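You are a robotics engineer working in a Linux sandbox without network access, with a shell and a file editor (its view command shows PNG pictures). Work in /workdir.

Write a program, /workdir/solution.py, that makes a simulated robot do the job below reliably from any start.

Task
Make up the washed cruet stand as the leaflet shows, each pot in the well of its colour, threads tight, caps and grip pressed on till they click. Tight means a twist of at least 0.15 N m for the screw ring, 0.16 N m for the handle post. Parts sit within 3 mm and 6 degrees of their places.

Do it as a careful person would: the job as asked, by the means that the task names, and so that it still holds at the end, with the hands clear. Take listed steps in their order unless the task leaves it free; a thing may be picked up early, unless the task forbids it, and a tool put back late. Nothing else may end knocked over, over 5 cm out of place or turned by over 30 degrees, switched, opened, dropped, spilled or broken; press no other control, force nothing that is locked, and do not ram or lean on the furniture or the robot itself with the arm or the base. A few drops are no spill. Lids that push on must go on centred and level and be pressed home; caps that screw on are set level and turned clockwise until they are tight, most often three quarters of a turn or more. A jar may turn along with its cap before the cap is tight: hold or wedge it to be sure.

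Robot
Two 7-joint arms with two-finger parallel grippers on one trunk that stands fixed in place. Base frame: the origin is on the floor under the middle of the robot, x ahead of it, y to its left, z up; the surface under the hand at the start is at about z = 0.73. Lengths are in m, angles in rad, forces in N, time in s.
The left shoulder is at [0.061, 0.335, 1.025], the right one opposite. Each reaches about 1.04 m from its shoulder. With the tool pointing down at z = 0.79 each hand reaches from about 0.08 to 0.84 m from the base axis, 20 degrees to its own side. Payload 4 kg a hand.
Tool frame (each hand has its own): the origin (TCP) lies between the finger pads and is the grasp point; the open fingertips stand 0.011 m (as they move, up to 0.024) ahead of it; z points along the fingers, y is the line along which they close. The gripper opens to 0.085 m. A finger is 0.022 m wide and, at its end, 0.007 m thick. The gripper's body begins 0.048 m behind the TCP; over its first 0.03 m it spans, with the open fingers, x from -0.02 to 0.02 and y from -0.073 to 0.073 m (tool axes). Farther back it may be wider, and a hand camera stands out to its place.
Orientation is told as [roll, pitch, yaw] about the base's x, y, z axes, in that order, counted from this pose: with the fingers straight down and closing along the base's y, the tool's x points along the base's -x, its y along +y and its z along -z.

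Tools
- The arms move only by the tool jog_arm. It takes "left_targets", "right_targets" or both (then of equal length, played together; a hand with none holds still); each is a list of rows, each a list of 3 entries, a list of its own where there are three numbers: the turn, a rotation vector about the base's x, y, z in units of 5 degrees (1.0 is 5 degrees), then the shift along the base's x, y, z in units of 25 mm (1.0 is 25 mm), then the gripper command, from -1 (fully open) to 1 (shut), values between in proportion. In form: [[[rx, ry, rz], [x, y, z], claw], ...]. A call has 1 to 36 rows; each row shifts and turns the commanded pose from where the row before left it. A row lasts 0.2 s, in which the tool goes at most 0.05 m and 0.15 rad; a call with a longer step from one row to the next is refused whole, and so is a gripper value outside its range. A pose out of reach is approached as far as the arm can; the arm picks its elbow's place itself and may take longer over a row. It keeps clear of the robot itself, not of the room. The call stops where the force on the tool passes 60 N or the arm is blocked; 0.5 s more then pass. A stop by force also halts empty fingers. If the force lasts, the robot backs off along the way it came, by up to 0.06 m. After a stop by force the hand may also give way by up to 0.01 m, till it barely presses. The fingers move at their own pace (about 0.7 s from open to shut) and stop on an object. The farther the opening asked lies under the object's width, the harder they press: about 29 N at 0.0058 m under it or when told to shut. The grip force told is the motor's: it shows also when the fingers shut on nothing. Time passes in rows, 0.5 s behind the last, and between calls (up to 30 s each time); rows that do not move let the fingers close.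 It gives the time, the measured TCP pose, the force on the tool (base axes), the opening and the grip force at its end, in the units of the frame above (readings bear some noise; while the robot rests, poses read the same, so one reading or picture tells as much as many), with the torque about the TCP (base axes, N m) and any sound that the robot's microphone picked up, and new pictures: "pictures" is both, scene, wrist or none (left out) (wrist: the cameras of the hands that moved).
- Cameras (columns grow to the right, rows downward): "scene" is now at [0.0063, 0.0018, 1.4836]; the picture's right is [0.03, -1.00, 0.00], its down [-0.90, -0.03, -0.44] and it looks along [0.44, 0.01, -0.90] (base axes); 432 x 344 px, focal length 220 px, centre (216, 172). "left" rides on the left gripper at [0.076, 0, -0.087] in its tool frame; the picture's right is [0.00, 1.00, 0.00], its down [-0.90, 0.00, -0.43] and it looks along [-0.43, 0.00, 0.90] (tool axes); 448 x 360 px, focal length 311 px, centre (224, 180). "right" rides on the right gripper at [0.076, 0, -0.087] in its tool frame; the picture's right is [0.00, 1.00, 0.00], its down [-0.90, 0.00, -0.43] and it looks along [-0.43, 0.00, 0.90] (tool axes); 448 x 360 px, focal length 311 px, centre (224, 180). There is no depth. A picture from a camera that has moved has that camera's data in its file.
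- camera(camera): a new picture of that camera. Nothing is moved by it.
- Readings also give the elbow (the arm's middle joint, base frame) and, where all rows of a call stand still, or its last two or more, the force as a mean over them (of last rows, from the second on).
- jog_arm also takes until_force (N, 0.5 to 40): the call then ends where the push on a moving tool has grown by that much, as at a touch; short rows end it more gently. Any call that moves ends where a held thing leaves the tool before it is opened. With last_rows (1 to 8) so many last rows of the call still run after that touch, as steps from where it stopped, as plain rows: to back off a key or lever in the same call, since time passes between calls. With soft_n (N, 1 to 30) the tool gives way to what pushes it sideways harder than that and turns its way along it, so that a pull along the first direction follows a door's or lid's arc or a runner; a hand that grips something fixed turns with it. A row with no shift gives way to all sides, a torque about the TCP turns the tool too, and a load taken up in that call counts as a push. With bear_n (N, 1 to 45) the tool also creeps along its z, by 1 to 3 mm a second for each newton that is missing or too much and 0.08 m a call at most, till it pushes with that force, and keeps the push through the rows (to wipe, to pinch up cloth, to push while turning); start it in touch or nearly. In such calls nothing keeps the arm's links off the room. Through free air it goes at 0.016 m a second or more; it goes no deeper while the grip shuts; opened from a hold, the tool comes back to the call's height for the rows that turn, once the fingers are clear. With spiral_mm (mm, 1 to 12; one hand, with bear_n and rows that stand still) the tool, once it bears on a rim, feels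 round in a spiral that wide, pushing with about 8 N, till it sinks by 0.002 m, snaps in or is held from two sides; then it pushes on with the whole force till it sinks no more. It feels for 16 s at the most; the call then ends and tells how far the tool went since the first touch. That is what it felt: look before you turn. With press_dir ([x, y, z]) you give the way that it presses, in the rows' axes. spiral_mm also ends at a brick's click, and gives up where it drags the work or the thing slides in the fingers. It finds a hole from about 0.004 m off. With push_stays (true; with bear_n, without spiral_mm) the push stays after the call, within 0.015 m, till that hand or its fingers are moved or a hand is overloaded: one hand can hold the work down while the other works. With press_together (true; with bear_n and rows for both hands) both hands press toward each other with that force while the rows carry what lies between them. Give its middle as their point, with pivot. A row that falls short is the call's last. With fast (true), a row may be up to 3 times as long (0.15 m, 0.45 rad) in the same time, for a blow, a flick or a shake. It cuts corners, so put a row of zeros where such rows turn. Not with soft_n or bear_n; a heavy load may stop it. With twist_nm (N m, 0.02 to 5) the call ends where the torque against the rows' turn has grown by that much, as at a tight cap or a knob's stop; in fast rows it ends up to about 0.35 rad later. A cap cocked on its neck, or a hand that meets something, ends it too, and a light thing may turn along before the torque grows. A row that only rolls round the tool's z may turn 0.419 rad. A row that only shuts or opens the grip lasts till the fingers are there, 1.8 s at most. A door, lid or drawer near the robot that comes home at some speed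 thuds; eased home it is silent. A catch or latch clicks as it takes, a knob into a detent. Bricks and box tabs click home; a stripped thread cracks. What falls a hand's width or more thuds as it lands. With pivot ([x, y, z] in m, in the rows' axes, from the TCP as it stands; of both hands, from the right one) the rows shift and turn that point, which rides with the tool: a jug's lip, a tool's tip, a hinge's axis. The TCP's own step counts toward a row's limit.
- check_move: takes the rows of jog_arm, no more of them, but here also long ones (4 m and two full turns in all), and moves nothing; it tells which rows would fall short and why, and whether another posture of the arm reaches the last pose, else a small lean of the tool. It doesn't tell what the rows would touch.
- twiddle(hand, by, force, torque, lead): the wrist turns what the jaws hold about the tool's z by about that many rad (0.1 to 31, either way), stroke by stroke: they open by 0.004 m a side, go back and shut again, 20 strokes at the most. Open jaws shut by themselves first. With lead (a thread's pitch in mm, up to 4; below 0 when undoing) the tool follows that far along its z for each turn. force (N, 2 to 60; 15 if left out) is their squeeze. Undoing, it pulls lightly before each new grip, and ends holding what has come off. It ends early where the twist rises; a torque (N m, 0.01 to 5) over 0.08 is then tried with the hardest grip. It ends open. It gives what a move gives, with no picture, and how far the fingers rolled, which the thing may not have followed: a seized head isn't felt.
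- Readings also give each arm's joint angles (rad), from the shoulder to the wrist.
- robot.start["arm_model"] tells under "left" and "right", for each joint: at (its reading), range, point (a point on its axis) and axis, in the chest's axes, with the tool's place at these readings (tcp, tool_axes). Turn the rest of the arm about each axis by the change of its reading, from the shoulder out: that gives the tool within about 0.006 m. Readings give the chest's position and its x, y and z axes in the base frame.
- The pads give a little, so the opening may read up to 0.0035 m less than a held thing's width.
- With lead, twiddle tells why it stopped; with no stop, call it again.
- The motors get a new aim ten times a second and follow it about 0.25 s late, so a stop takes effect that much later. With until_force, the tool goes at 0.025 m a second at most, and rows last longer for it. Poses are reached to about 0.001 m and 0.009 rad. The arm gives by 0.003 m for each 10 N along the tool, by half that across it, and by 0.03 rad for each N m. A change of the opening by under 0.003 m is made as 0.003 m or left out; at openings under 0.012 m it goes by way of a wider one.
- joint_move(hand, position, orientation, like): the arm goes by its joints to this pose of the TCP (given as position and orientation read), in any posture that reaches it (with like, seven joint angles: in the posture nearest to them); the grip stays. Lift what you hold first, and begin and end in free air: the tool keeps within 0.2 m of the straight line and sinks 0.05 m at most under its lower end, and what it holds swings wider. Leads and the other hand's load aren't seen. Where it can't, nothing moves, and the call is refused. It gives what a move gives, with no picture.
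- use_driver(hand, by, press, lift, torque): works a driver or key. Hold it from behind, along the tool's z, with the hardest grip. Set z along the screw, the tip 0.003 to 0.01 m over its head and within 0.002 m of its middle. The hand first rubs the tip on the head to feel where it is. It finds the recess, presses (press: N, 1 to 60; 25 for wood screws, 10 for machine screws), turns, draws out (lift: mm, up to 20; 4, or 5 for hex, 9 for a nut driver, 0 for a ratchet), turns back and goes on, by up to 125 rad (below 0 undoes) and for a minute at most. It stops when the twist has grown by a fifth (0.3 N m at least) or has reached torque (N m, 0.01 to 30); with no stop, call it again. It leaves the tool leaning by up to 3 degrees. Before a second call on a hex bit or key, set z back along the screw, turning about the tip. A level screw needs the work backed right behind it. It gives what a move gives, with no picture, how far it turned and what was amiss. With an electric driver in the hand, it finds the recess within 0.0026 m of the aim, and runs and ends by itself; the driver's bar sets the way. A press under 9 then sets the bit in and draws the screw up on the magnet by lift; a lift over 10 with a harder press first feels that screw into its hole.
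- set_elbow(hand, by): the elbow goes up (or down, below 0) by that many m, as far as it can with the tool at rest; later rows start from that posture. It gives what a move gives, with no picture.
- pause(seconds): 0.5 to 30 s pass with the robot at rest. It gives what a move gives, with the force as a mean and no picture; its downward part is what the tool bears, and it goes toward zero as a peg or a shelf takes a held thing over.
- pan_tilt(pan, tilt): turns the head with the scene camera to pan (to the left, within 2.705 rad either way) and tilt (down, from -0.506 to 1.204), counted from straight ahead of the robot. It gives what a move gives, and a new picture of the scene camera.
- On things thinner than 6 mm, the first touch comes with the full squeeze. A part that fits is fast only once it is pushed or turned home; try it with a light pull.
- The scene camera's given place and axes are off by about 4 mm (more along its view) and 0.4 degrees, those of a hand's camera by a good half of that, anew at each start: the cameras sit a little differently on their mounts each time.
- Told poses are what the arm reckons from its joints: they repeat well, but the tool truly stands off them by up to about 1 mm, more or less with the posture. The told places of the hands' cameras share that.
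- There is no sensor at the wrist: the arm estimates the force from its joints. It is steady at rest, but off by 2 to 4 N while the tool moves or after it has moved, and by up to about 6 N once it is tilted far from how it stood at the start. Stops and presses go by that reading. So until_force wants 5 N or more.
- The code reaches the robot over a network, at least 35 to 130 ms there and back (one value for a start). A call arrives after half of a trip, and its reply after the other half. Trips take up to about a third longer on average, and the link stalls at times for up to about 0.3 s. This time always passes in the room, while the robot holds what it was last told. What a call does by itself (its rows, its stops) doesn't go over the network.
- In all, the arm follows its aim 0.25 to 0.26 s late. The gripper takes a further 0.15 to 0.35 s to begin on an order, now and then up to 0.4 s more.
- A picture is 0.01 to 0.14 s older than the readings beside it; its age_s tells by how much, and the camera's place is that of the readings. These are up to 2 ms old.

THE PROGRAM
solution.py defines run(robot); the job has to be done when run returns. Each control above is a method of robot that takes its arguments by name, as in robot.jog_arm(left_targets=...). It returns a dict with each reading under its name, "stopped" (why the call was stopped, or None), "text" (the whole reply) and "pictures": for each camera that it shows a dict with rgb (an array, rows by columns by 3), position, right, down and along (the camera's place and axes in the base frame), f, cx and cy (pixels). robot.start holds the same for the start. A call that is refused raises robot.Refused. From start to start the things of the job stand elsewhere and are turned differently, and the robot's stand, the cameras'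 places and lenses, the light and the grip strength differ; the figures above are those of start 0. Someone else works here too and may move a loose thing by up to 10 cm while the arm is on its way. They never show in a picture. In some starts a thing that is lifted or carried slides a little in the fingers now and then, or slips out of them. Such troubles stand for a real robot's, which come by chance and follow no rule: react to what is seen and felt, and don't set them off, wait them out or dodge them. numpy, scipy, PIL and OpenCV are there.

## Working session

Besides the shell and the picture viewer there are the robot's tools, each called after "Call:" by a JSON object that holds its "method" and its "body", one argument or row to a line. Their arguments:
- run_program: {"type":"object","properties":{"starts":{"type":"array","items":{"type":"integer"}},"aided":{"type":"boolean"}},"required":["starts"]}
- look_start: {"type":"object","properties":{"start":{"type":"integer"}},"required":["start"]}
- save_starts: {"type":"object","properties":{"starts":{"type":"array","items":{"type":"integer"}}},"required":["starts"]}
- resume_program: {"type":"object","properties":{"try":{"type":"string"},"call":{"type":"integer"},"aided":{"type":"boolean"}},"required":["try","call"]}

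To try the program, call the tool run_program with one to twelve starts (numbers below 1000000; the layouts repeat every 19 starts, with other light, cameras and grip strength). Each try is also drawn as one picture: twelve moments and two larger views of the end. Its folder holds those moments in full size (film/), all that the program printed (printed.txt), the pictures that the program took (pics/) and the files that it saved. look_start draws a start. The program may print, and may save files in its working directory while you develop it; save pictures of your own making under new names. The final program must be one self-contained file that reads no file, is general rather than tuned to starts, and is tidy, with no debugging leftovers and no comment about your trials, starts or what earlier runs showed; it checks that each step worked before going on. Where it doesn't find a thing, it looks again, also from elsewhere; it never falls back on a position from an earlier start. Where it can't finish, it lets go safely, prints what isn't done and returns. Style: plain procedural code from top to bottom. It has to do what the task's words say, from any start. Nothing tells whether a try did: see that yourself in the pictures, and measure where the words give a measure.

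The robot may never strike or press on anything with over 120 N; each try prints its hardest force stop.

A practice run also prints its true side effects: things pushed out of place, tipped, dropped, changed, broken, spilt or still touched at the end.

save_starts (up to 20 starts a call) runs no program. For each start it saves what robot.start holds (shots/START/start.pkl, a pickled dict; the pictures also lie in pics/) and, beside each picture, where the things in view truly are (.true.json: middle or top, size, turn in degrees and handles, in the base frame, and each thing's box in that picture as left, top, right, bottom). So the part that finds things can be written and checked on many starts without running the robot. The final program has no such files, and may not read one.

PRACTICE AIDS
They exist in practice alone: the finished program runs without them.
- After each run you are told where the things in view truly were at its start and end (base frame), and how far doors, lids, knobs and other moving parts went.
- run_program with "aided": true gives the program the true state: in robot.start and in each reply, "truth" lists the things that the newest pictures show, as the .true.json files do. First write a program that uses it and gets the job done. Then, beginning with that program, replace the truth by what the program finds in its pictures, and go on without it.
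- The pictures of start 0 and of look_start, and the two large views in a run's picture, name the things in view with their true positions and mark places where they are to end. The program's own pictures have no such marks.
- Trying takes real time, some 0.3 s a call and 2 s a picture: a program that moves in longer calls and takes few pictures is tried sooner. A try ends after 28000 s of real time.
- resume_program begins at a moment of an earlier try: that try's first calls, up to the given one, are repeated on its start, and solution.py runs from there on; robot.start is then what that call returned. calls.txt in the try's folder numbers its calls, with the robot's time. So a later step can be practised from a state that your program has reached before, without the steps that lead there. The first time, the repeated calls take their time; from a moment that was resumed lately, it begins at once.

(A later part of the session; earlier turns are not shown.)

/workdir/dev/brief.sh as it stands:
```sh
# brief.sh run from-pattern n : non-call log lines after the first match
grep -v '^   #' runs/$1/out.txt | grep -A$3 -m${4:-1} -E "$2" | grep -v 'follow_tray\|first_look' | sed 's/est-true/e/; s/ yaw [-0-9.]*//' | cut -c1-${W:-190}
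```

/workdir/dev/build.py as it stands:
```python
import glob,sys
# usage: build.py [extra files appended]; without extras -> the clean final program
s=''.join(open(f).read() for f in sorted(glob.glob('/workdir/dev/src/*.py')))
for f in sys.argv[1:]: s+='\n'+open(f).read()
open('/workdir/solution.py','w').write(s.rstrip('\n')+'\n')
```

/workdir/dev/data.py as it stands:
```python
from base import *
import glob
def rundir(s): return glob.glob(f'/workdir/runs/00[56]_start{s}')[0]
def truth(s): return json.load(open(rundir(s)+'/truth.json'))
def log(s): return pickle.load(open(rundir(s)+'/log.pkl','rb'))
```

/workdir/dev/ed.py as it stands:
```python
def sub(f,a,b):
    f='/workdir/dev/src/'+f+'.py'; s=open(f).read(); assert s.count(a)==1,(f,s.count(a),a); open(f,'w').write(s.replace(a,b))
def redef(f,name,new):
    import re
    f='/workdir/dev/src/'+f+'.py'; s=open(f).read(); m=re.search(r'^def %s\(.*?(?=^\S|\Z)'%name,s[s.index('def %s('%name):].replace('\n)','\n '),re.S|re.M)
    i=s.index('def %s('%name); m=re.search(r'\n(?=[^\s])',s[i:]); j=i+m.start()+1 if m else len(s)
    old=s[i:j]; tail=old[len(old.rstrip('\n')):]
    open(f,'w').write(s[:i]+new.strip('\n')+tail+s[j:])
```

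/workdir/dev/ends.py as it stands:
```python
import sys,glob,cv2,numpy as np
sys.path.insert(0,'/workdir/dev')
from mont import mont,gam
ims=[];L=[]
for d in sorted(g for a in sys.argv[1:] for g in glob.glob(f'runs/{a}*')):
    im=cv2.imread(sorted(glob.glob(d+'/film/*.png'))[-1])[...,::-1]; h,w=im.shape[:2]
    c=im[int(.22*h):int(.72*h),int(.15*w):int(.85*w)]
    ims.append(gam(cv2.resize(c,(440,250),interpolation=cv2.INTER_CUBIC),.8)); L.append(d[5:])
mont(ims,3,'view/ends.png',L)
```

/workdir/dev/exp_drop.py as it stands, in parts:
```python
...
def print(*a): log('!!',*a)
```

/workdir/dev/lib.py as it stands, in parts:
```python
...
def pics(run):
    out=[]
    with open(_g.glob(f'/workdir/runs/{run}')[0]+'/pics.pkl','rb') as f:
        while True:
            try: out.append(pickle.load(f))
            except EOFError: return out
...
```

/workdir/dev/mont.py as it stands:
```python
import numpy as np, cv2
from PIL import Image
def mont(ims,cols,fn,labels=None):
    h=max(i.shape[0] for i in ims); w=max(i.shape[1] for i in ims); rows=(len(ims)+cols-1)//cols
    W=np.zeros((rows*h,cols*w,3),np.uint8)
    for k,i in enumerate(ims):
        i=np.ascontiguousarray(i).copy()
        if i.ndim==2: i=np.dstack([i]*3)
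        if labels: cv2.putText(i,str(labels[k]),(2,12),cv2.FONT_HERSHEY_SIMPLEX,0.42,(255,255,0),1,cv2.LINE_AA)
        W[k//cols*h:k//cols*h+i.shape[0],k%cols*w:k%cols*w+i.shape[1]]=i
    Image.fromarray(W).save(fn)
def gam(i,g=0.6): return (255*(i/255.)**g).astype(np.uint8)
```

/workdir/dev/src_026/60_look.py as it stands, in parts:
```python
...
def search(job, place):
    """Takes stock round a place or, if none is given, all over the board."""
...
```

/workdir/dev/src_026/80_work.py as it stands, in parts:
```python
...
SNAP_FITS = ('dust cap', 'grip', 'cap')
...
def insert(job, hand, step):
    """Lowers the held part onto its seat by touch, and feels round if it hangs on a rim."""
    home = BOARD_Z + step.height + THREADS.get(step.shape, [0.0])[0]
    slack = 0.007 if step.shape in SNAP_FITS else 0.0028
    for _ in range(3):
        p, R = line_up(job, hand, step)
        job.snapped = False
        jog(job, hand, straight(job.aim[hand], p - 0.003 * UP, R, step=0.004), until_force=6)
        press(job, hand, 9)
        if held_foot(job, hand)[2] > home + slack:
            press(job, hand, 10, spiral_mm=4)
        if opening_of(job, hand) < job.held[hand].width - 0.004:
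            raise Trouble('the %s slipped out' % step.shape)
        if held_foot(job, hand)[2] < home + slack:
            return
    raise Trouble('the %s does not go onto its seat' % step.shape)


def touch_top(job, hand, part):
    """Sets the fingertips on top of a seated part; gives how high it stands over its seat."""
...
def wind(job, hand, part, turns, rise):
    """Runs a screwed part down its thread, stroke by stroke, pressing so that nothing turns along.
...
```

View /workdir/view/ends.png

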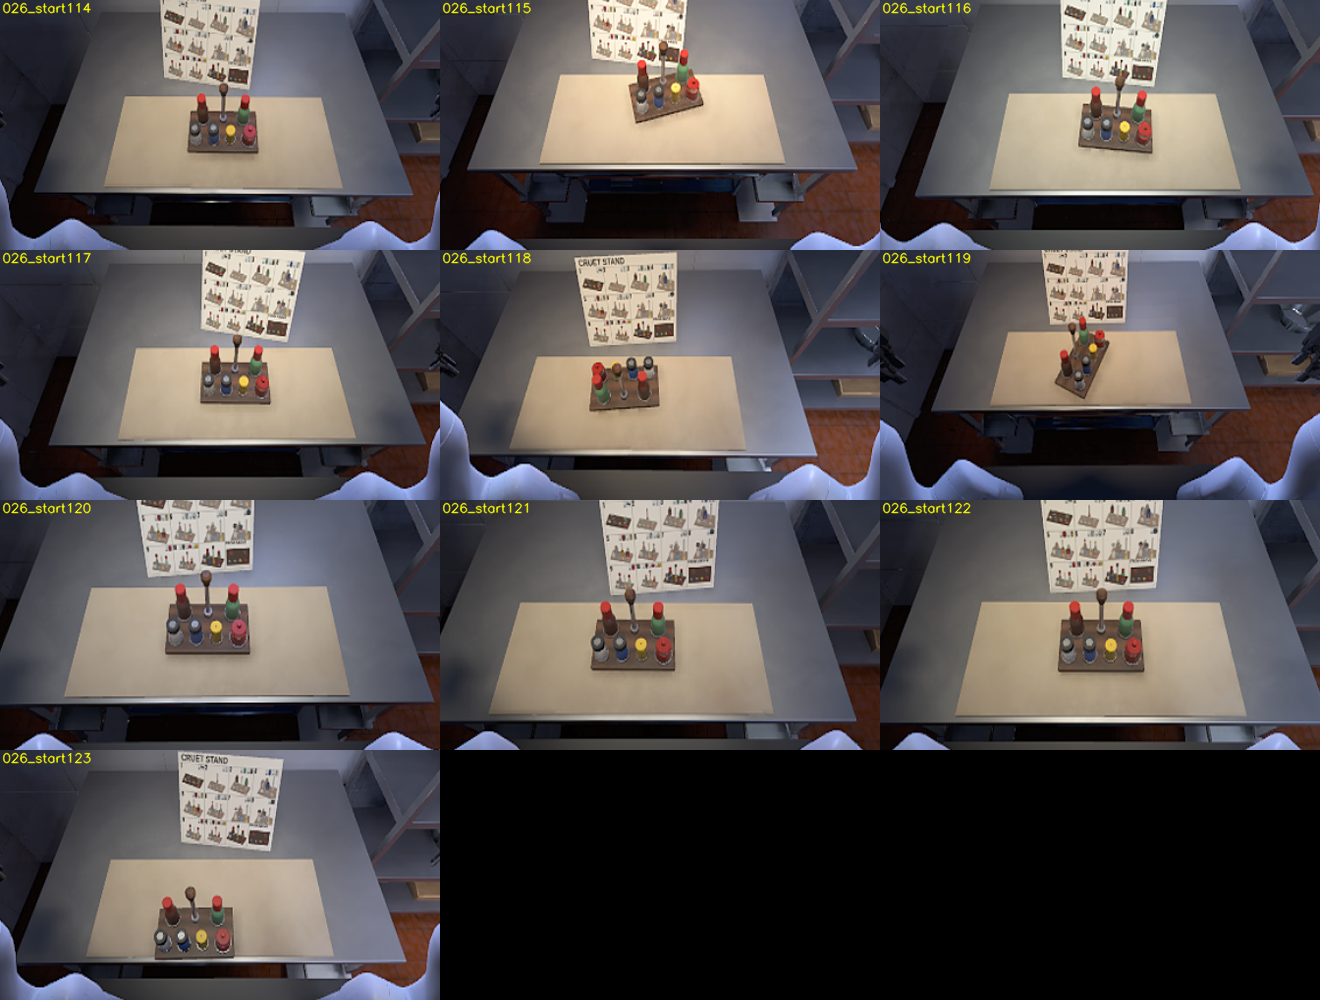

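```bash
cd /workdir && cat > dev/snd.py <<'E'
import sys,glob,re,collections
for d in sorted(g for a in sys.argv[1:] for g in glob.glob(f'runs/{a}*')):
    s=open(d+'/out.txt').read(); H=collections.Counter(x.strip() for m in re.findall(r"heard: ([^'\"]*)",s) for x in m.split(','))
    mz=[re.search(r'M\[\S+ \S+ (\S+)\]',l)[1] for l in s.split('\n') if 'tighten_ring' in l and "'bear_n': 42" in l]
    print(d[5:],dict(H),'ring Mz',' '.join(mz),'| rise',' '.join(re.findall(r'touch_top: \w+ (\S+)',s)))
E
python3 dev/snd.py 026; grep -h tighten_post runs/026_start114/out.txt | cut -c1-200
```

```text
026_start114 {'snap': 4} ring Mz 0.11 0.18 0.23 0.26 0.25 0.15 | rise 1.5 1.0 1.0 0.9 1.7 1.9 1.8
026_start115 {'snap': 4} ring Mz 0.05 0.08 -0.06 0.15 0.06 -0.03 | rise 0.3 1.2 1.0 1.2 1.1 1.4 1.0
026_start116 {'thud': 1, 'snap': 4} ring Mz 0.07 0.16 0.1 -0.08 -0.2 0.01 | rise 0.3 1.0 1.2 1.2 1.1 1.0 1.0
026_start117 {'snap': 4} ring Mz 0.11 0.03 0.09 0.13 0.1 0.02 | rise 0.6 1.1 1.1 1.2 1.4 1.4 1.1
026_start118 {'snap': 4} ring Mz 0.09 -0.02 0.07 0.01 0.25 0.06 | rise 0.2 0.9 0.7 0.9 0.8 0.6 1.0
026_start119 {'snap': 4} ring Mz 0.14 0.17 0.27 0.14 0.16 0.11 | rise 0.2 1.0 0.9 0.9 1.0 0.9 0.8
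026_start120 {'snap': 4} ring Mz 0.17 0.19 0.1 0.27 0.06 0.27 | rise 0.6 1.2 1.2 1.2 1.2 1.5 1.4
026_start121 {'snap': 4} ring Mz 0.11 0.14 0.06 0.09 0.14 -0.01 | rise 0.4 1.1 0.9 1.2 1.1 1.4 1.2
026_start122 {'snap': 4} ring Mz 0.17 0.04 0.13 0.1 0.1 -0.04 | rise 0.1 0.9 1.0 0.9 1.1 0.8 0.9
026_start123 {'snap': 4} ring Mz 0.02 0.16 0.18 0.1 0.05 0.2 | rise 0.5 0.6 0.9 0.9 1.1 1.0 1.3
   #63 244s tighten_post  r n2 p[0.5095 -0.0101 0.9886] o[0.0 0.0 -2.014] F[-0.5 -1.0 0.2] M[0.24 0.0 0.19] w42.8 q[0.5 0.6 -0.2 1.2 0.1 1.4 0.4]  
   #64 246s tighten_post joint_move r n0 p[0.5053 0.0011 0.9896] o[-0.003 -0.663 -1.216] F[0.5 -1.4 -0.8] M[0.1 -0.23 0.03] w42.8 q[0.9 0.9 -0.0 0.9 0.6 1.8 1.0]  
   #65 247s tighten_post  r n1 p[0.5051 0.001 0.9499] o[-0.003 -0.663 -1.216] F[1.0 -1.3 0.8] M[0.21 -0.03 0.15] w42.8 q[0.9 0.9 -0.0 0.9 0.6 1.7 0.9]  
   #67 250s tighten_post  r n3 p[0.5058 0.001 0.7821] o[-0.003 -0.663 -1.216] F[-1.3 0.7 0.6] M[0.0 -0.12 0.1] w42.8 q[0.9 1.1 -0.0 1.1 0.6 1.4 0.8]  
   #68 252s tighten_post  r n1 p[0.5065 0.0016 0.7825] o[0.0 -0.662 -1.224] F[1.5 0.5 0.8] M[0.05 -0.22 0.32] w29.9 q[0.9 1.1 -0.0 1.1 0.6 1.4 0.8]  
   #69 255s tighten_post  r n11 p[0.5042 0.0016 0.7822] o[0.0 -0.665 -1.22] F[-1.0 -1.6 1.1] M[0.24 -0.18 0.41] w43.5 q[0.9 1.1 -0.0 1.1 0.6 1.4 0.8]  
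   #70 257s tighten_post  r n1 p[0.505 0.0021 0.7829] o[0.002 -0.665 -1.222] F[0.7 -0.2 0.9] M[0.13 -0.32 0.45] w29.9 q[0.9 1.1 -0.0 1.1 0.6 1.4 0.8]  
   #71 260s tighten_post  r n11 p[0.5052 0.0011 0.782] o[-0.003 -0.659 -1.22] F[-0.8 -1.7 -0.6] M[0.04 -0.08 0.3] w42.8 q[0.9 1.1 -0.0 1.1 0.6 1.4 0.8]  
   #72 262s tighten_post  r n3 p[0.5054 0.0009 0.8318] o[-0.002 -0.66 -1.223] F[-0.7 -1.4 0.0] M[0.03 -0.23 0.2] w42.8 q[0.9 1.0 -0.0 1.0 0.6 1.5 0.8]  
```

```bash
cd /workdir && cat > dev/marg.py <<'E'
import sys,glob,re,collections,numpy as np
G=collections.defaultdict(lambda:collections.defaultdict(list))
for d in sorted(g for a in sys.argv[1:] for g in glob.glob(f'runs/{a}*')):
    cur=None
    for l in open(d+'/out.txt'):
        if l.startswith('STEP'): cur=' '.join(l.split()[2:-1])
        if m:=re.match(r' insert: foot over seat \[(\S+) (\S+) (\S+)\]',l): G['insert z'][cur].append(float(m[3])); G['insert xy'][cur].append(np.hypot(float(m[1]),float(m[2])))
        if m:=re.match(r' shows_seated: (\w+) (\S+)',l): G['seated share'][cur].append(float(m[2])); G['seated fail'][cur].append(m[1]=='False')
        if m:=re.match(r' follow_tray: (\w+) \[(.*?)\]',l): G['tray'][cur].append(max(map(float,m[2].split(','))))
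        if m:=re.match(r' fit_in_hand: (\w+) \[(.*?)\]',l): G['inhand'][cur].append(max(map(float,m[2].split(','))))
        if m:=re.match(r' settle: .* sc (\S+)',l): G['settle'][cur].append(float(m[1]))
        if m:=re.match(r' touch_top: \w.* (\S+)',l.rstrip()): G['touch'][cur].append(float(m[1]))
for k,g in G.items():
    print(k+':',' | '.join('%s %s'%(s[:6],sum(v) if k=='seated fail' else '/'.join('%.2g'%x for x in np.percentile(v,[0,50,100]))) for s,v in g.items()))
E
python3 dev/marg.py 024 026
```

```text
settle: post 2.3/3.3/4.6 | cruet 1.4/3.5/5.4 | shaker 0.9/3.5/5.2 | chilli 1.6/4.3/5.7 | toothp 2/3.8/5.1 | liner 1.7/3.5/5.1 | pourer 0.3/2.6/3.5 | sifter 0.4/2.3/3.8 | ring 1.8/4/5.3 | dust c 2.3/3.9/5.2 | grip 0.9/3.2/4.6 | lid 1/3/4.9 | cap 1.2/3.4/5.1
inhand: post 0.4/0.53/0.65 | cruet 0.31/0.47/0.63 | shaker 0.4/0.62/0.73 | chilli 0.41/0.51/0.72 | toothp 0.46/0.57/0.74 | liner 0.43/0.59/0.67 | pourer 0.33/0.57/0.78 | sifter 0.43/0.65/0.88 | ring 0.25/0.58/0.71 | dust c 0.43/0.63/0.84 | grip 0.41/0.55/0.71 | lid 0.41/0.58/0.71 | cap 0.41/0.61/0.79
tray: post 0.66/0.8/0.89 | cruet 0.65/0.78/0.88 | shaker 0.53/0.73/0.84 | chilli 0.55/0.74/0.83 | toothp 0.53/0.7/0.78 | liner 0.62/0.7/0.76 | pourer 0.57/0.71/0.79 | sifter 0.54/0.69/0.77 | ring 0.5/0.68/0.78 | dust c 0.58/0.7/0.76 | grip 0.64/0.7/0.77 | lid 0.62/0.69/0.76 | cap 0.53/0.65/0.73
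insert z: post 4/5/6.9 | cruet -2.3/-0.5/1 | shaker -1.6/-0.2/1.7 | chilli -2.6/-0.25/0.7 | toothp -1.1/-0.2/0.8 | liner -1.3/-0.2/1.1 | pourer -0.8/0.65/2.5 | sifter -1.2/-0.25/1.3 | ring 5.3/7.3/8.7 | dust c 0.3/1.3/2.5 | grip 0.6/1.5/2.3 | lid -2.6/-0.4/0.7 | cap -0.7/0.5/1.8
insert xy: post 0.32/0.66/1.4 | cruet 0.2/0.62/1.3 | shaker 0.14/0.57/1 | chilli 0.2/0.61/1.2 | toothp 0.1/0.54/0.81 | liner 0.22/0.92/1.9 | pourer 0.1/0.73/1.4 | sifter 0.1/0.76/1.6 | ring 0.2/0.65/1 | dust c 0.5/1.1/1.9 | grip 0.1/0.72/1 | lid 0.28/1/1.4 | cap 0.22/0.98/2.1
touch: post -0.6/0.35/1.5 | ring 0.2/1/1.9
seated share: post 0.57/0.63/0.71 | cruet 0.41/0.51/0.63 | shaker 0.5/0.57/0.69 | chilli 0.5/0.58/0.65 | toothp 0.53/0.62/0.7 | liner 0.59/0.68/0.81 | pourer 0.43/0.69/0.79 | sifter 0.42/0.63/0.78 | ring 0.57/0.7/0.8 | dust c 0.48/0.64/0.76 | grip 0.45/0.59/0.72 | lid 0.51/0.56/0.61 | cap 0.4/0.51/0.61
seated fail: post 0 | cruet 0 | shaker 0 | chilli 0 | toothp 0 | liner 0 | pourer 0 | sifter 0 | ring 0 | dust c 0 | grip 0 | lid 0 | cap 0
```

```bash
cd /workdir && cat > /tmp/e3.py <<'E'
import sys,glob; sys.path.insert(0,'/workdir/dev')
from ed import *
sub('80_work',"""    slack = 0.007 if step.shape in SNAP_FITS else 0.0028
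    for _ in range(3):
""","""    for slack in (0.007,) * 3 if step.shape in SNAP_FITS else (0.0028, 0.0033, 0.0038):
""")
sub('80_work',"""    for _ in range(3):
        wind(job, hand, part, turns, rise)
        rise, turns = touch_top(job, hand, part), 1.2
        if rise < 0.002:
""","""    for slack in (0.002, 0.0025, 0.003):
        wind(job, hand, part, turns, rise)
        rise, turns = touch_top(job, hand, part), 1.2
        if rise < slack:
""")
E
python3 /tmp/e3.py; python3 dev/build.py dev/dbg.py
```

```text
(no output)
```

Call:
{"method": "run_program", "body": {
  "starts": [124,125,126,127,128,129,130,131,132],
  "aided": true
}}

```text
start 124: the program ran to its end; ended at 1179 s after 393 calls; force stops 0; side effects: none; picture: runs/027_start124/film.png
truly, at the start (base frame, m): cruet tray middle [0.52, -0.01, 0.755], turned -90.0 degrees; brown cruet middle [0.435, 0.193, 0.783], turned -144.0 degrees; pourer middle [0.671, 0.372, 0.754], turned 96.0 degrees; green cruet middle [0.637, 0.233, 0.783], turned -87.0 degrees; pourer middle [0.483, 0.311, 0.754], turned -70.0 degrees; white shaker middle [0.439, -0.201, 0.771], turned -84.0 degrees; sifter middle [0.372, -0.081, 0.745], turned -140.0 degrees; blue shaker middle [0.343, -0.15, 0.771], turned -26.0 degrees; sifter middle [0.526, -0.419, 0.745], turned -50.0 degrees; red chilli pot middle [0.563, 0.393, 0.76], turned 141.0 degrees; steel liner middle [0.379, 0.119, 0.764], turned 78.0 degrees; red lid middle [0.438, 0.398, 0.752], turned -70.0 degrees; yellow toothpick pot middle [0.469, -0.459, 0.768], turned -112.0 degrees; dust cap middle [0.365, 0.239, 0.757], turned 88.0 degrees; dust cap middle [0.535, 0.212, 0.757], turned 77.0 degrees; screw ring middle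 [0.385, -0.421, 0.748], turned -81.0 degrees
truly, at the end (base frame, m): cruet tray middle [0.52, -0.01, 0.755], turned -91.0 degrees; brown cruet middle [0.562, 0.074, 0.801], turned -145.0 degrees; green cruet middle [0.559, -0.096, 0.801], turned -87.0 degrees; white shaker middle [0.481, 0.099, 0.789], turned -28.0 degrees; blue shaker middle [0.48, 0.029, 0.789], turned 14.0 degrees; red chilli pot middle [0.48, -0.113, 0.778], turned 141.0 degrees; steel liner middle [0.479, -0.114, 0.787], turned 77.0 degrees; red lid middle [0.479, -0.114, 0.82], turned -120.0 degrees; yellow toothpick pot middle [0.479, -0.04, 0.786], turned -22.0 degrees; dust cap middle [0.562, 0.074, 0.855], turned 88.0 degrees; dust cap middle [0.559, -0.096, 0.855], turned 44.0 degrees; screw ring middle [0.481, 0.099, 0.823], turned -26.0 degrees; screw ring middle [0.48, 0.029, 0.823], turned 73.0 degrees; yellow cap middle [0.479, -0.04, 0.814], turned 146.0 degrees; handle post middle [0.56, -0.01, 0.83], turned -91.0 degrees; wooden grip middle [0.56, -0.01, 0.91], turned 167.0 degrees
trouble: the left hand was stopped: stopped in row 5 (left hand): the held thing left the tool; the commanded pose is now the measured one
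the cruet stand is made up

start 125: the program ran to its end; ended at 1441 s after 493 calls; force stops 0; side effects: none; picture: runs/027_start125/film.png
truly, at the start (base frame, m): cruet tray middle [0.62, -0.01, 0.755], turned -90.0 degrees; brown cruet middle [0.475, 0.05, 0.783], turned 53.0 degrees; green cruet middle [0.631, 0.522, 0.753], turned 179.0 degrees; pourer middle [0.457, 0.491, 0.741], turned 175.0 degrees; white shaker middle [0.69, -0.455, 0.771], turned 128.0 degrees; sifter middle [0.677, -0.265, 0.745], turned -172.0 degrees; blue shaker middle [0.458, -0.106, 0.771], turned 48.0 degrees; sifter middle [0.635, -0.361, 0.745], turned 21.0 degrees; red chilli pot middle [0.734, 0.403, 0.76], turned 151.0 degrees; steel liner middle [0.741, 0.217, 0.764], turned 76.0 degrees; red lid middle [0.691, 0.305, 0.752], turned 39.0 degrees; yellow toothpick pot middle [0.766, -0.084, 0.768], turned -137.0 degrees; dust cap middle [0.575, 0.216, 0.757], turned 37.0 degrees; dust cap middle [0.756, 0.083, 0.757], turned -78.0 degrees; screw ring middle [0.479, -0.24, 0.748], turned 116.0 degrees; screw ring middle [0.619, -0.479, 0.745], turned 171.0 degrees
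truly, at the end (base frame, m): cruet tray middle [0.621, -0.009, 0.755], turned -90.0 degrees; brown cruet middle [0.662, 0.075, 0.801], turned 53.0 degrees; green cruet middle [0.661, -0.094, 0.801], turned -28.0 degrees; white shaker middle [0.582, 0.1, 0.789], turned -129.0 degrees; blue shaker middle [0.581, 0.03, 0.789], turned 82.0 degrees; red chilli pot middle [0.581, -0.114, 0.778], turned 91.0 degrees; steel liner middle [0.581, -0.114, 0.787], turned 47.0 degrees; red lid middle [0.582, -0.114, 0.82], turned -2.0 degrees; yellow toothpick pot middle [0.581, -0.04, 0.786], turned -108.0 degrees; dust cap middle [0.662, 0.075, 0.855], turned 37.0 degrees; dust cap middle [0.661, -0.094, 0.855], turned -82.0 degrees; screw ring middle [0.581, 0.03, 0.823], turned 169.0 degrees; screw ring middle [0.582, 0.1, 0.823], turned -114.0 degrees; yellow cap middle [0.581, -0.04, 0.814], turned -156.0 degrees; handle post middle [0.661, -0.009, 0.83], turned -97.0 degrees; wooden grip middle [0.661, -0.009, 0.91], turned 62.0 degrees
trouble: the left hand was stopped: stopped in row 9 (left hand): the held thing left the tool; the commanded pose is now the measured one
trouble: the hand has no room at the seat of the grip
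the cruet stand is made up

start 126: the program ran to its end; ended at 1148 s after 394 calls; force stops 0; side effects: none; picture: runs/027_start126/film.png
truly, at the start (base frame, m): cruet tray middle [0.47, -0.01, 0.755], turned -90.0 degrees; brown cruet middle [0.603, -0.009, 0.783], turned 113.0 degrees; pourer middle [0.338, 0.276, 0.754], turned 134.0 degrees; green cruet middle [0.407, 0.284, 0.783], turned -88.0 degrees; pourer middle [0.544, 0.194, 0.754], turned -16.0 degrees; white shaker middle [0.377, -0.323, 0.771], turned 34.0 degrees; sifter middle [0.323, -0.389, 0.745], turned 149.0 degrees; blue shaker middle [0.608, -0.16, 0.771], turned -37.0 degrees; sifter middle [0.498, -0.214, 0.745], turned -112.0 degrees; red chilli pot middle [0.552, 0.438, 0.76], turned -25.0 degrees; steel liner middle [0.408, 0.463, 0.761], turned 146.0 degrees; red lid middle [0.32, 0.376, 0.752], turned -113.0 degrees; yellow toothpick pot middle [0.584, -0.397, 0.768], turned -73.0 degrees; dust cap middle [0.486, 0.289, 0.757], turned 179.0 degrees; dust cap middle [0.299, -0.038, 0.757], turned 158.0 degrees; screw ring middle [0.458, -0.442, 0.748], turned 159.0 degrees
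truly, at the end (base frame, m): cruet tray middle [0.47, -0.01, 0.755], turned -91.0 degrees; brown cruet middle [0.512, 0.075, 0.801], turned 112.0 degrees; green cruet middle [0.508, -0.096, 0.801], turned -88.0 degrees; white shaker middle [0.432, 0.1, 0.789], turned 100.0 degrees; blue shaker middle [0.431, 0.03, 0.789], turned 30.0 degrees; sifter middle [0.431, 0.03, 0.822], turned -46.0 degrees; red chilli pot middle [0.429, -0.113, 0.778], turned -25.0 degrees; steel liner middle [0.43, -0.114, 0.787], turned 114.0 degrees; red lid middle [0.429, -0.114, 0.82], turned -113.0 degrees; yellow toothpick pot middle [0.43, -0.038, 0.786], turned -55.0 degrees; dust cap middle [0.512, 0.075, 0.855], turned 149.0 degrees; dust cap middle [0.508, -0.096, 0.855], turned 158.0 degrees; screw ring middle [0.432, 0.1, 0.823], turned -146.0 degrees; screw ring middle [0.431, 0.03, 0.823], turned -40.0 degrees; yellow cap middle [0.43, -0.038, 0.814], turned -150.0 degrees; handle post middle [0.51, -0.01, 0.83], turned -86.0 degrees
the cruet stand is made up

start 127: the program ran to its end; ended at 1243 s after 432 calls; force stops 0; side effects: none; picture: runs/027_start127/film.png
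truly, at the start (base frame, m): cruet tray middle [0.443, -0.038, 0.755], turned 93.0 degrees; brown cruet middle [0.532, 0.169, 0.783], turned -14.0 degrees; pourer middle [0.322, 0.134, 0.754], turned -66.0 degrees; green cruet middle [0.387, 0.457, 0.753], turned 5.0 degrees; pourer middle [0.272, 0.0, 0.754], turned 124.0 degrees; white shaker middle [0.557, -0.466, 0.771], turned 62.0 degrees; sifter middle [0.284, -0.152, 0.745], turned -155.0 degrees; blue shaker middle [0.424, -0.51, 0.771], turned 1.0 degrees; sifter middle [0.276, -0.455, 0.745], turned 97.0 degrees; red chilli pot middle [0.481, 0.274, 0.76], turned 9.0 degrees; steel liner middle [0.347, 0.326, 0.764], turned 104.0 degrees; red lid middle [0.333, 0.237, 0.752], turned 69.0 degrees; yellow toothpick pot middle [0.443, -0.275, 0.768], turned 19.0 degrees; dust cap middle [0.251, 0.154, 0.757], turned 36.0 degrees; dust cap middle [0.241, 0.243, 0.757], turned 89.0 degrees; screw ring middle [0.585, -0.391, 0.745], turned 178.0 degrees
truly, at the end (base frame, m): cruet tray middle [0.445, -0.037, 0.755], turned 93.0 degrees; brown cruet middle [0.408, -0.124, 0.801], turned -15.0 degrees; green cruet middle [0.4, 0.046, 0.801], turned -128.0 degrees; sifter middle [0.486, -0.072, 0.822], turned -73.0 degrees; blue shaker middle [0.487, -0.072, 0.789], turned 66.0 degrees; red chilli pot middle [0.48, 0.069, 0.778], turned 17.0 degrees; steel liner middle [0.48, 0.069, 0.787], turned 75.0 degrees; red lid middle [0.479, 0.069, 0.82], turned 70.0 degrees; yellow toothpick pot middle [0.482, -0.005, 0.786], turned 88.0 degrees; dust cap middle [0.4, 0.046, 0.855], turned 36.0 degrees; dust cap middle [0.408, -0.124, 0.855], turned 88.0 degrees; screw ring middle [0.491, -0.142, 0.823],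 turned -159.0 degrees; screw ring middle [0.487, -0.072, 0.823], turned -118.0 degrees; yellow cap middle [0.482, -0.005, 0.814], turned 151.0 degrees; handle post middle [0.405, -0.039, 0.83], turned -87.0 degrees; wooden grip middle [0.405, -0.039, 0.91], turned -168.0 degrees
trouble: the chilli pot needs another hold
trouble: the chilli pot needs another hold
the cruet stand is made up

start 128: the program ran to its end; ended at 1366 s after 474 calls; force stops 0; side effects: none; picture: runs/027_start128/film.png
truly, at the start (base frame, m): cruet tray middle [0.556, -0.138, 0.755], turned -77.0 degrees; brown cruet middle [0.739, 0.475, 0.753], turned 0.0 degrees; pourer middle [0.46, 0.307, 0.754], turned -73.0 degrees; green cruet middle [0.589, 0.298, 0.783], turned 26.0 degrees; pourer middle [0.782, 0.184, 0.741], turned -148.0 degrees; white shaker middle [0.659, -0.488, 0.771], turned 166.0 degrees; sifter middle [0.398, -0.005, 0.745], turned 2.0 degrees; blue shaker middle [0.702, -0.373, 0.771], turned -172.0 degrees; sifter middle [0.718, -0.239, 0.745], turned -24.0 degrees; red chilli pot middle [0.579, 0.137, 0.76], turned 130.0 degrees; steel liner middle [0.436, 0.23, 0.764], turned -166.0 degrees; red lid middle [0.662, 0.196, 0.752], turned 81.0 degrees; yellow toothpick pot middle [0.603, -0.373, 0.768], turned -26.0 degrees; dust cap middle [0.401, 0.109, 0.757], turned 13.0 degrees; dust cap middle [0.464, 0.131, 0.757], turned 140.0 degrees; screw ring middle [0.396, -0.066, 0.748], turned -66.0 degrees
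truly, at the end (base frame, m): cruet tray middle [0.556, -0.138, 0.755], turned -79.0 degrees; brown cruet middle [0.578, -0.047, 0.801], turned -76.0 degrees; green cruet middle [0.611, -0.214, 0.801], turned 27.0 degrees; white shaker middle [0.495, -0.039, 0.789], turned -107.0 degrees; blue shaker middle [0.509, -0.108, 0.789], turned -90.0 degrees; red chilli pot middle [0.538, -0.247, 0.778], turned 170.0 degrees; red lid middle [0.538, -0.248, 0.82], turned 83.0 degrees; yellow toothpick pot middle [0.523, -0.176, 0.786], turned -37.0 degrees; dust cap middle [0.578, -0.047, 0.855], turned 13.0 degrees; dust cap middle [0.611, -0.214, 0.855], turned 140.0 degrees; screw ring middle [0.509, -0.108, 0.823], turned -15.0 degrees; screw ring middle [0.495, -0.039, 0.823], turned 89.0 degrees; yellow cap middle [0.523, -0.176, 0.814], turned -128.0 degrees; handle post middle [0.595, -0.13, 0.83], turned -92.0 degrees; wooden grip middle [0.595, -0.13, 0.91], turned 89.0 degrees
the cruet stand is made up

start 129: the program ran to its end; ended at 1196 s after 415 calls; force stops 0; side effects: none; picture: runs/027_start129/film.png
truly, at the start (base frame, m): cruet tray middle [0.42, 0.19, 0.755], turned -90.0 degrees; brown cruet middle [0.534, 0.4, 0.783], turned -94.0 degrees; pourer middle [0.233, 0.534, 0.754], turned -173.0 degrees; green cruet middle [0.503, 0.529, 0.783], turned 84.0 degrees; pourer middle [0.306, 0.248, 0.754], turned 114.0 degrees; white shaker middle [0.437, -0.092, 0.771], turned 73.0 degrees; sifter middle [0.282, 0.084, 0.745], turned 74.0 degrees; blue shaker middle [0.353, -0.064, 0.771], turned -46.0 degrees; sifter middle [0.27, -0.179, 0.745], turned -31.0 degrees; red chilli pot middle [0.549, 0.248, 0.76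], turned -130.0 degrees; steel liner middle [0.37, 0.623, 0.764], turned 6.0 degrees; red lid middle [0.424, 0.412, 0.752], turned -173.0 degrees; yellow toothpick pot middle [0.536, 0.126, 0.768], turned -68.0 degrees; dust cap middle [0.57, 0.569, 0.757], turned 171.0 degrees; dust cap middle [0.352, 0.495, 0.757], turned -176.0 degrees; screw ring middle [0.41, -0.243, 0.748], turned 39.0 degrees
truly, at the end (base frame, m): cruet tray middle [0.421, 0.191, 0.755], turned -90.0 degrees; brown cruet middle [0.461, 0.276, 0.801], turned -101.0 degrees; green cruet middle [0.46, 0.106, 0.801], turned 82.0 degrees; white shaker middle [0.382, 0.3, 0.789], turned 144.0 degrees; sifter middle [0.382, 0.229, 0.822], turned 134.0 degrees; blue shaker middle [0.382, 0.229, 0.789], turned 6.0 degrees; red chilli pot middle [0.382, 0.087, 0.778], turned 180.0 degrees; steel liner middle [0.382, 0.087, 0.787], turned 6.0 degrees; red lid middle [0.382, 0.087, 0.82], turned -174.0 degrees; yellow toothpick pot middle [0.382, 0.161, 0.786], turned -68.0 degrees; dust cap middle [0.461, 0.276, 0.855], turned 171.0 degrees; dust cap middle [0.46, 0.106, 0.855], turned -180.0 degrees; screw ring middle [0.382, 0.229, 0.823], turned 88.0 degrees; screw ring middle [0.382, 0.3, 0.823], turned -10.0 degrees; yellow cap middle [0.382, 0.161, 0.814], turned 12.0 degrees; handle post middle [0.461, 0.191, 0.83], turned -91.0 degrees
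trouble: the left hand was stopped: stopped in row 4 (left hand): the held thing left the tool; the commanded pose is now the measured one
trouble: the right hand was stopped: stopped in row 6 (right hand): the held thing left the tool; the commanded pose is now the measured one
the cruet stand is made up

start 130: the program ran to its end; ended at 1221 s after 423 calls; force stops 0; side effects: none; picture: runs/027_start130/film.png
truly, at the start (base frame, m): cruet tray middle [0.57, 0.14, 0.755], turned -90.0 degrees; brown cruet middle [0.698, 0.188, 0.783], turned 50.0 degrees; green cruet middle [0.533, 0.506, 0.783], turned 174.0 degrees; pourer middle [0.377, 0.335, 0.754], turned 169.0 degrees; white shaker middle [0.689, 0.05, 0.771], turned 165.0 degrees; sifter middle [0.554, -0.263, 0.745], turned 37.0 degrees; blue shaker middle [0.394, -0.192, 0.771], turned 115.0 degrees; sifter middle [0.486, -0.292, 0.745], turned -54.0 degrees; red chilli pot middle [0.57, 0.418, 0.76], turned -150.0 degrees; steel liner middle [0.412, 0.245, 0.764], turned -85.0 degrees; red lid middle [0.488, 0.59, 0.752], turned 3.0 degrees; yellow toothpick pot middle [0.713, -0.021, 0.768], turned 33.0 degrees; dust cap middle [0.381, 0.549, 0.757], turned 51.0 degrees; dust cap middle [0.543, 0.584, 0.757], turned 176.0 degrees; screw ring middle [0.641, -0.258, 0.748], turned 13.0 degrees; screw ring middle [0.547, -0.324, 0.747], turned -180.0 degrees
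truly, at the end (base frame, m): cruet tray middle [0.57, 0.141, 0.755], turned -90.0 degrees; brown cruet middle [0.609, 0.226, 0.801], turned 50.0 degrees; green cruet middle [0.61, 0.056, 0.801], turned 165.0 degrees; white shaker middle [0.531, 0.249, 0.789], turned -133.0 degrees; blue shaker middle [0.53, 0.18, 0.789], turned 165.0 degrees; sifter middle [0.53, 0.18, 0.822], turned 14.0 degrees; red chilli pot middle [0.53, 0.037, 0.778], turned -130.0 degrees; steel liner middle [0.53, 0.037, 0.787], turned -85.0 degrees; red lid middle [0.53, 0.037, 0.82], turned 3.0 degrees; yellow toothpick pot middle [0.53, 0.112, 0.786], turned 36.0 degrees; dust cap middle [0.609, 0.226, 0.855], turned 51.0 degrees; dust cap middle [0.61, 0.056, 0.855], turned 176.0 degrees; screw ring middle [0.53, 0.18, 0.823], turned 99.0 degrees; screw ring middle [0.531, 0.249, 0.823], turned -149.0 degrees; yellow cap middle [0.53, 0.112, 0.814], turned -136.0 degrees; handle post middle [0.61, 0.141, 0.83], turned -78.0 degrees
trouble: the sifter has been moved
trouble: the ring needs another hold
trouble: the ring needs another hold
the cruet stand is made up

start 131: the program ran to its end; ended at 1449 s after 499 calls; force stops 0; side effects: none; picture: runs/027_start131/film.png
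truly, at the start (base frame, m): cruet tray middle [0.47, 0.04, 0.755], turned -90.0 degrees; brown cruet middle [0.6, 0.235, 0.783], turned 151.0 degrees; green cruet middle [0.587, 0.356, 0.783], turned 34.0 degrees; white shaker middle [0.563, -0.272, 0.771], turned 73.0 degrees; sifter middle [0.623, -0.313, 0.745], turned 44.0 degrees; blue shaker middle [0.678, -0.209, 0.75], turned -87.0 degrees; sifter middle [0.339, -0.074, 0.745], turned -128.0 degrees; red chilli pot middle [0.385, 0.496, 0.76], turned 152.0 degrees; steel liner middle [0.611, 0.513, 0.761], turned 41.0 degrees; red lid middle [0.378, 0.411, 0.752], turned 77.0 degrees; yellow toothpick pot middle [0.356, -0.404, 0.768], turned -81.0 degrees; dust cap middle [0.602, 0.073, 0.757], turned -143.0 degrees; dust cap middle [0.615, 0.158, 0.757], turned -151.0 degrees; screw ring middle [0.294, 0.068, 0.748], turned -13.0 degrees; screw ring middle [0.466, -0.265, 0.748], turned 153.0 degrees; yellow cap middle [0.535, -0.398, 0.745], turned -103.0 degrees
truly, at the end (base frame, m): cruet tray middle [0.471, 0.04, 0.755], turned -92.0 degrees; brown cruet middle [0.514, 0.122, 0.801], turned 151.0 degrees; green cruet middle [0.507, -0.048, 0.801], turned 28.0 degrees; white shaker middle [0.436, 0.15, 0.789], turned 122.0 degrees; sifter middle [0.436, 0.15, 0.822], turned 154.0 degrees; blue shaker middle [0.433, 0.08, 0.789], turned -13.0 degrees; sifter middle [0.433, 0.08, 0.822], turned -67.0 degrees; red chilli pot middle [0.427, -0.063, 0.778], turned 102.0 degrees; red lid middle [0.427, -0.062, 0.82], turned 75.0 degrees; yellow toothpick pot middle [0.431, 0.011, 0.786], turned 11.0 degrees; dust cap middle [0.507, -0.048, 0.855], turned -142.0 degrees; dust cap middle [0.514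, 0.122, 0.855], turned -151.0 degrees; screw ring middle [0.433, 0.08, 0.823], turned 24.0 degrees; screw ring middle [0.436, 0.15, 0.823], turned -164.0 degrees; yellow cap middle [0.431, 0.011, 0.814], turned -79.0 degrees; handle post middle [0.511, 0.038, 0.83], turned -93.0 degrees
trouble: the cruet needs another hold
trouble: the cruet needs another hold
trouble: the right hand was stopped: stopped in row 12 (right hand): the held thing left the tool; the commanded pose is now the measured one
trouble: the cap is not where it was taken to be
trouble: the cap needs another hold
trouble: the cap needs another hold
the cruet stand is made up

start 132: the program ran to its end; ended at 1654 s after 591 calls; force stops 0; side effects: none; picture: runs/027_start132/film.png
truly, at the start (base frame, m): cruet tray middle [0.42, -0.06, 0.755], turned -90.0 degrees; brown cruet middle [0.547, 0.142, 0.783], turned 37.0 degrees; pourer middle [0.535, 0.432, 0.744], turned 26.0 degrees; green cruet middle [0.565, 0.236, 0.783], turned 35.0 degrees; pourer middle [0.403, 0.392, 0.754], turned -33.0 degrees; white shaker middle [0.379, -0.507, 0.771], turned 111.0 degrees; sifter middle [0.232, -0.214, 0.745], turned 4.0 degrees; blue shaker middle [0.481, -0.312, 0.771], turned -169.0 degrees; sifter middle [0.263, -0.146, 0.745], turned 51.0 degrees; red chilli pot middle [0.459, 0.134, 0.76], turned -68.0 degrees; steel liner middle [0.237, 0.221, 0.764], turned 141.0 degrees; red lid middle [0.265, 0.064, 0.752], turned -15.0 degrees; yellow toothpick pot middle [0.44, -0.256, 0.768], turned -173.0 degrees; dust cap middle [0.238, 0.438, 0.747], turned 7.0 degrees; dust cap middle [0.246, 0.309, 0.757], turned 139.0 degrees; screw ring middle [0.299, -0.043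, 0.748], turned 126.0 degrees
truly, at the end (base frame, m): cruet tray middle [0.42, -0.06, 0.755], turned -91.0 degrees; brown cruet middle [0.462, 0.025, 0.801], turned 37.0 degrees; green cruet middle [0.46, -0.146, 0.801], turned 27.0 degrees; white shaker middle [0.382, 0.05, 0.789], turned 173.0 degrees; sifter middle [0.381, 0.05, 0.822], turned 66.0 degrees; blue shaker middle [0.382, -0.021, 0.789], turned -117.0 degrees; sifter middle [0.382, -0.021, 0.822], turned 133.0 degrees; red chilli pot middle [0.38, -0.162, 0.778], turned -48.0 degrees; steel liner middle [0.38, -0.162, 0.787], turned 140.0 degrees; red lid middle [0.38, -0.162, 0.82], turned -17.0 degrees; yellow toothpick pot middle [0.379, -0.089, 0.786], turned -168.0 degrees; dust cap middle [0.462, 0.025, 0.855], turned -116.0 degrees; dust cap middle [0.46, -0.146, 0.855], turned 131.0 degrees; screw ring middle [0.382, -0.021, 0.823], turned -173.0 degrees; screw ring middle [0.382, 0.05, 0.823], turned -150.0 degrees; yellow cap middle [0.379, -0.089, 0.814], turned -67.0 degrees
trouble: the left hand was stopped: stopped in row 6 (left hand): the held thing left the tool; the commanded pose is now the measured one
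trouble: the dust cap needs another hold
trouble: the left hand was stopped: stopped (left hand): the held thing left the tool; the commanded pose is now the measured one
trouble: the dust cap has been moved
the cruet stand is made up
```

```bash
cd /workdir; python3 dev/rel2.py 027; python3 dev/snd.py 027 | cut -c1-170; cat > dev/postrel.py <<'E'
from lib import *
import sys,glob
for d in sorted(g for a in sys.argv[1:] for g in glob.glob(f'runs/{a}*')):
    P=pics(d[5:]); o=[]
    for e in P:
        T={t['name']:t for t in e['truth'] or []}
        if 'handle post' in T and 'cruet tray' in T:
            t=T['handle post']; x=(e['who'],round(t['centre'][2],3),round(t['yaw']),round(T['cruet tray']['yaw']))
            if t['centre'][2]>.825 and (not o or o[-1][1:3]!=x[1:3]): o.append(x)
    print(d[5:],o[:5])
E
python3 dev/postrel.py 027
```

```text
027_start124 {'w': 11}
027_start125 {'b': 11, 'w': 0}
027_start126 {'w': 12}
027_start127 {'b': 12, 'w': 11}
027_start128 {'b': 11, 'w': 0}
027_start129 {'b': 12}
027_start130 {'b': 10, 'w': 0}
027_start131 {'b': 11, 'w': 12}
027_start132 {'b': 12, 'w': 0}
027_start124 {'snap': 4} ring Mz 0.04 0.08 0.16 0.14 0.16 -0.02 | rise 0.3 1.0 0.9 1.0 1.1 1.2 0.9
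027_start125 {'thud': 1, 'snap': 4} ring Mz 0.17 0.43 0.29 -0.03 0.05 0.11 | rise 0.8 1.5 1.5 1.6 1.7 1.5 1.6
027_start126 {'snap': 4} ring Mz 0.0 -0.17 -0.17 -0.21 -0.14 -0.09 | rise 0.2 0.8 1.2 1.1 1.0 1.1 1.1
027_start127 {'snap': 4} ring Mz 0.02 -0.14 -0.13 -0.07 0.02 -0.13 | rise 0.3 0.8 0.7 0.6 0.8 0.9 0.7
027_start128 {'snap': 4} ring Mz 0.07 -0.05 0.16 -0.03 0.19 0.09 | rise -0.1 0.8 0.8 0.9 0.8 0.7 0.7
027_start129 {'snap': 4, 'thud': 1} ring Mz -0.12 -0.05 0.13 0.11 0.08 0.18 | rise 0.4 1.1 1.2 1.2 1.3 1.0 1.3
027_start130 {'snap': 4} ring Mz 0.16 0.17 0.14 -0.08 0.02 0.03 | rise 0.8 1.8 1.7 1.7 1.7 1.6 1.7
027_start131 {'snap': 4, 'thud': 1} ring Mz 0.14 0.03 0.0 0.02 0.04 -0.01 | rise 0.3 1.2 1.0 1.0 1.2 1.1 1.1
027_start132 {'thud': 2, 'snap': 4} ring Mz 0.46 0.52 0.36 -0.02 0.04 0.04 | rise 0.5 1.1 0.8 0.9 1.2 1.2 1.2
027_start124 []
027_start125 []
027_start126 []
027_start127 []
027_start128 []
027_start129 []
027_start130 []
027_start131 [('line_up', 0.83, -92, -92), ('pick_up', 0.83, -93, -92)]
027_start132 []
```

```bash
cd /workdir && W=150 bash dev/brief.sh 027_start125 'held thing left' 22; echo; W=150 bash dev/brief.sh 027_start131 'held thing left' 18; echo; W=150 bash dev/brief.sh 027_start132 'held thing left' 32 | grep -v settle
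```

```text
!! trouble: the left hand was stopped: stopped in row 9 (left hand): the held thing left the tool; the commanded pose is now the measured one
 settle: steel pourer [456.4 477.7 750.9] sh 0.53 sc 1.1 tilt 123.0/124.0 e [-1.0 -0.1 1.4] 
 choose_hold: steel pourer [456.4 477.7 750.9] sh 0.53 sc 1.1 tilt 123.0/124.0 e [-1.0 -0.1 1.4] left cost 5.1 polar 0.25 tool 53 
 take_stock: gone ['ring', 'cap'] changed [] 1.0s
 settle: steel pourer [456.0 477.3 749.1] sh 0.52 sc 1.0 tilt 123.3/124.0 e [-1.4 -0.6 -0.5] 
 fit_in_hand: True [0.74, 0.72, 0.64, 0.32, 0.45] pourer grip [-13.6 0.1 24.6] ax -70.2 tilt 14.7/15.0 e [-0.6 -0.1 -2.0] 
 choose_hold: steel pourer [472.5 -156.6 738.0] sh 0.52 sc 0.0 tilt 0.0/0.0 e [-0.5 0.4 -0.3] right cost 0.4 polar None tool 0 
 settle: steel pourer [472.2 -156.1 737.1] sh 0.60 sc 2.7 tilt 0.0/0.0 e [-0.8 0.9 -1.2] 
 settle: steel pourer [472.4 -155.7 737.4] sh 0.55 sc 2.2 tilt 0.0/0.0 e [-0.6 1.3 -1.0] 
 fit_in_hand: True [0.57, 0.54, 0.29, 0.4, 0.28] pourer grip [-0.5 -0.8 33.0] ax 0.0 tilt 0.2/0.0 e [-1.9 1.3 -0.7] 
 fit_in_hand: True [0.55, 0.42, 0.5, 0.3, 0.28] pourer grip [-0.7 -0.6 32.9] ax 0.1 tilt 0.2/0.0 e [-1.1 1.4 -0.7] 
 insert: foot over seat [0.9 0.8 1.0] 
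 shows_seated: True 0.66 tilt 0.0/0.0 e [-1.2 0.7 -0.3] 
STEP steel pourer brown
 take_stock: gone [] changed ['steel pourer [651.2 211.3 746.5] sh 0.52 sc 1.8 tilt 65.0/65.0 e [-0.1 0.4 1.1] by False'] 1.7s
 settle: steel pourer [651.2 211.3 746.2] sh 0.54 sc 1.9 tilt 65.1/65.0 e [-0.1 0.5 0.8] 
 choose_hold: steel pourer [651.2 211.3 746.2] sh 0.54 sc 1.9 tilt 65.1/65.0 e [-0.1 0.5 0.8] left cost 1.9 polar 0.0 tool 25 
 settle: steel pourer [651.0 211.4 745.9] sh 0.51 sc 1.7 tilt 65.0/65.0 e [-0.2 0.6 0.5] 
 settle: steel pourer [651.2 211.6 746.0] sh 0.52 sc 1.8 tilt 64.8/65.0 e [-0.1 0.7 0.7] 
 fit_in_hand: True [0.56, 0.37, 0.46, 0.37, 0.29] pourer grip [8.9 -0.3 30.3] ax 40.1 tilt 16.1/16.0 e [0.3 -0.3 1.3] 

!! trouble: the right hand was stopped: stopped in row 12 (right hand): the held thing left the tool; the commanded pose is now the measured one
 take_stock: gone [] changed ['yellow cap [566.0 -3.3 757.1] sh 0.49 sc 1.1 tilt 88.3/87.0 e [-0.5 -0.5 1.3] by False'] 2.1s
 settle: yellow cap [565.6 -2.9 756.2] sh 0.50 sc 1.5 tilt 87.4/87.0 e [-0.9 -0.1 0.5] 
 choose_hold: yellow cap [565.6 -2.9 756.2] sh 0.50 sc 1.5 tilt 87.4/87.0 e [-0.9 -0.1 0.5] left cost 7.9 polar 0.7 tool 13 
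 settle: yellow cap [565.1 -2.5 756.4] sh 0.49 sc 1.4 tilt 85.2/87.0 e [-1.4 0.3 1.1] 
!! trouble: the cap is not where it was taken to be
 take_stock: gone [] changed ['yellow cap [568.3 -2.1 755.3] sh 0.45 sc 1.4 tilt 94.9/87.0 e [1.9 0.8 -1.4] by False'] 0.5s
 settle: yellow cap [568.3 -2.2 755.1] sh 0.45 sc 1.4 tilt 95.0/87.0 e [1.8 0.7 -1.6] 
 choose_hold: yellow cap [568.3 -2.2 755.1] sh 0.45 sc 1.4 tilt 95.0/87.0 e [1.8 0.7 -1.6] left cost 11.3 polar 0.7 tool 5 
 settle: yellow cap [552.1 -2.7 755.4] sh 0.48 sc 1.3 tilt 92.2/87.0 e [0.6 0.4 -0.9] 
!! trouble: the cap needs another hold
 settle: yellow cap [552.5 -2.7 755.3] sh 0.50 sc 1.5 tilt 90.2/87.0 e [1.0 0.5 -0.7] 
 choose_hold: yellow cap [552.5 -2.7 755.3] sh 0.50 sc 1.5 tilt 90.2/87.0 e [1.0 0.5 -0.7] right cost 6.5 polar 0.5 tool 20 
 settle: yellow cap [552.5 -3.3 756.9] sh 0.48 sc 1.2 tilt 89.4/87.0 e [0.9 -0.1 1.0] 
 settle: yellow cap [565.4 -3.1 756.1] sh 0.52 sc 1.6 tilt 84.2/87.0 e [-1.1 -0.3 0.9] 
!! trouble: the cap needs another hold
 settle: yellow cap [565.2 -3.1 756.0] sh 0.52 sc 1.6 tilt 84.0/87.0 e [-1.2 -0.3 0.8] 
 choose_hold: yellow cap [565.2 -3.1 756.0] sh 0.52 sc 1.6 tilt 84.0/87.0 e [-1.2 -0.3 0.8] right cost 6.9 polar 0.7 tool 6 

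!! trouble: the left hand was stopped: stopped in row 6 (left hand): the held thing left the tool; the commanded pose is now the measured one
 take_stock: gone [] changed ['green cruet [621.7 220.6 754.0] sh 0.71 sc 4.6 tilt 91.5/92.0 e [0.3 0.5 -0.2] by False'] 6.9s
 choose_hold: green cruet [621.4 220.6 754.5] sh 0.67 sc 4.2 tilt 91.8/92.0 e [0.1 0.5 0.1] left cost 2.5 polar 0.0 tool 32 
 take_stock: gone ['sifter', 'sifter', 'ring', 'grip'] changed [] 1.7s
   REFUSED joint_move it found no way there; nothing moved
 fit_in_hand: True [0.57, 0.28, 0.38, 0.24, 0.23] cruet grip [-35.1 0.5 28.8] ax -59.7 tilt 0.3/1.0 e [-1.0 1.7 -0.6] 
 choose_hold: green cruet [450.2 -410.2 738.0] sh 0.65 sc 0.0 tilt 0.0/0.0 e [-0.8 1.8 0.0] right cost 0.4 polar None tool 0 
 fit_in_hand: True [0.43, 0.24, 0.19, 0.18, 0.17] cruet grip [0.1 -0.2 65.3] ax 1.1 tilt 1.1/0.0 e [-0.9 1.2 -2.0] 
 fit_in_hand: True [0.38, 0.27, 0.39, 0.18, 0.36] cruet grip [-0.2 -0.3 65.3] ax 1.1 tilt 0.4/1.0 e [-1.3 2.1 -2.0] 
 insert: foot over seat [0.6 0.7 -1.7] 
 shows_seated: True 0.5 tilt 0.0/0.0 e [-0.7 1.5 0.0] 
STEP brown cruet brown
 choose_hold: brown cruet [548.4 142.0 738.1] sh 0.74 sc 3.7 tilt 0.0/0.0 e [1.4 -0.0 0.1] right cost 0.0 polar None tool 0 
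 fit_in_hand: True [0.42, 0.2, 0.23, 0.1, 0.11] cruet grip [-0.8 -0.6 65.6] ax 0.4 tilt 0.4/0.0 e [0.4 1.3 0.7] 
 fit_in_hand: True [0.42, 0.22, 0.4, 0.15, 0.34] cruet grip [-0.8 -0.3 65.6] ax 0.3 tilt 0.1/0.0 e [0.2 0.6 0.1] 
 insert: foot over seat [0.1 0.3 0.3] 
 shows_seated: True 0.44 tilt 0.0/0.0 e [0.2 -0.2 0.0] 
STEP blue shaker blue
 choose_hold: blue shaker [481.0 -311.8 738.2] sh 0.70 sc 5.2 tilt 0.0/0.0 e [-0.0 0.2 0.2] right cost 0.0 polar None tool 0 
```

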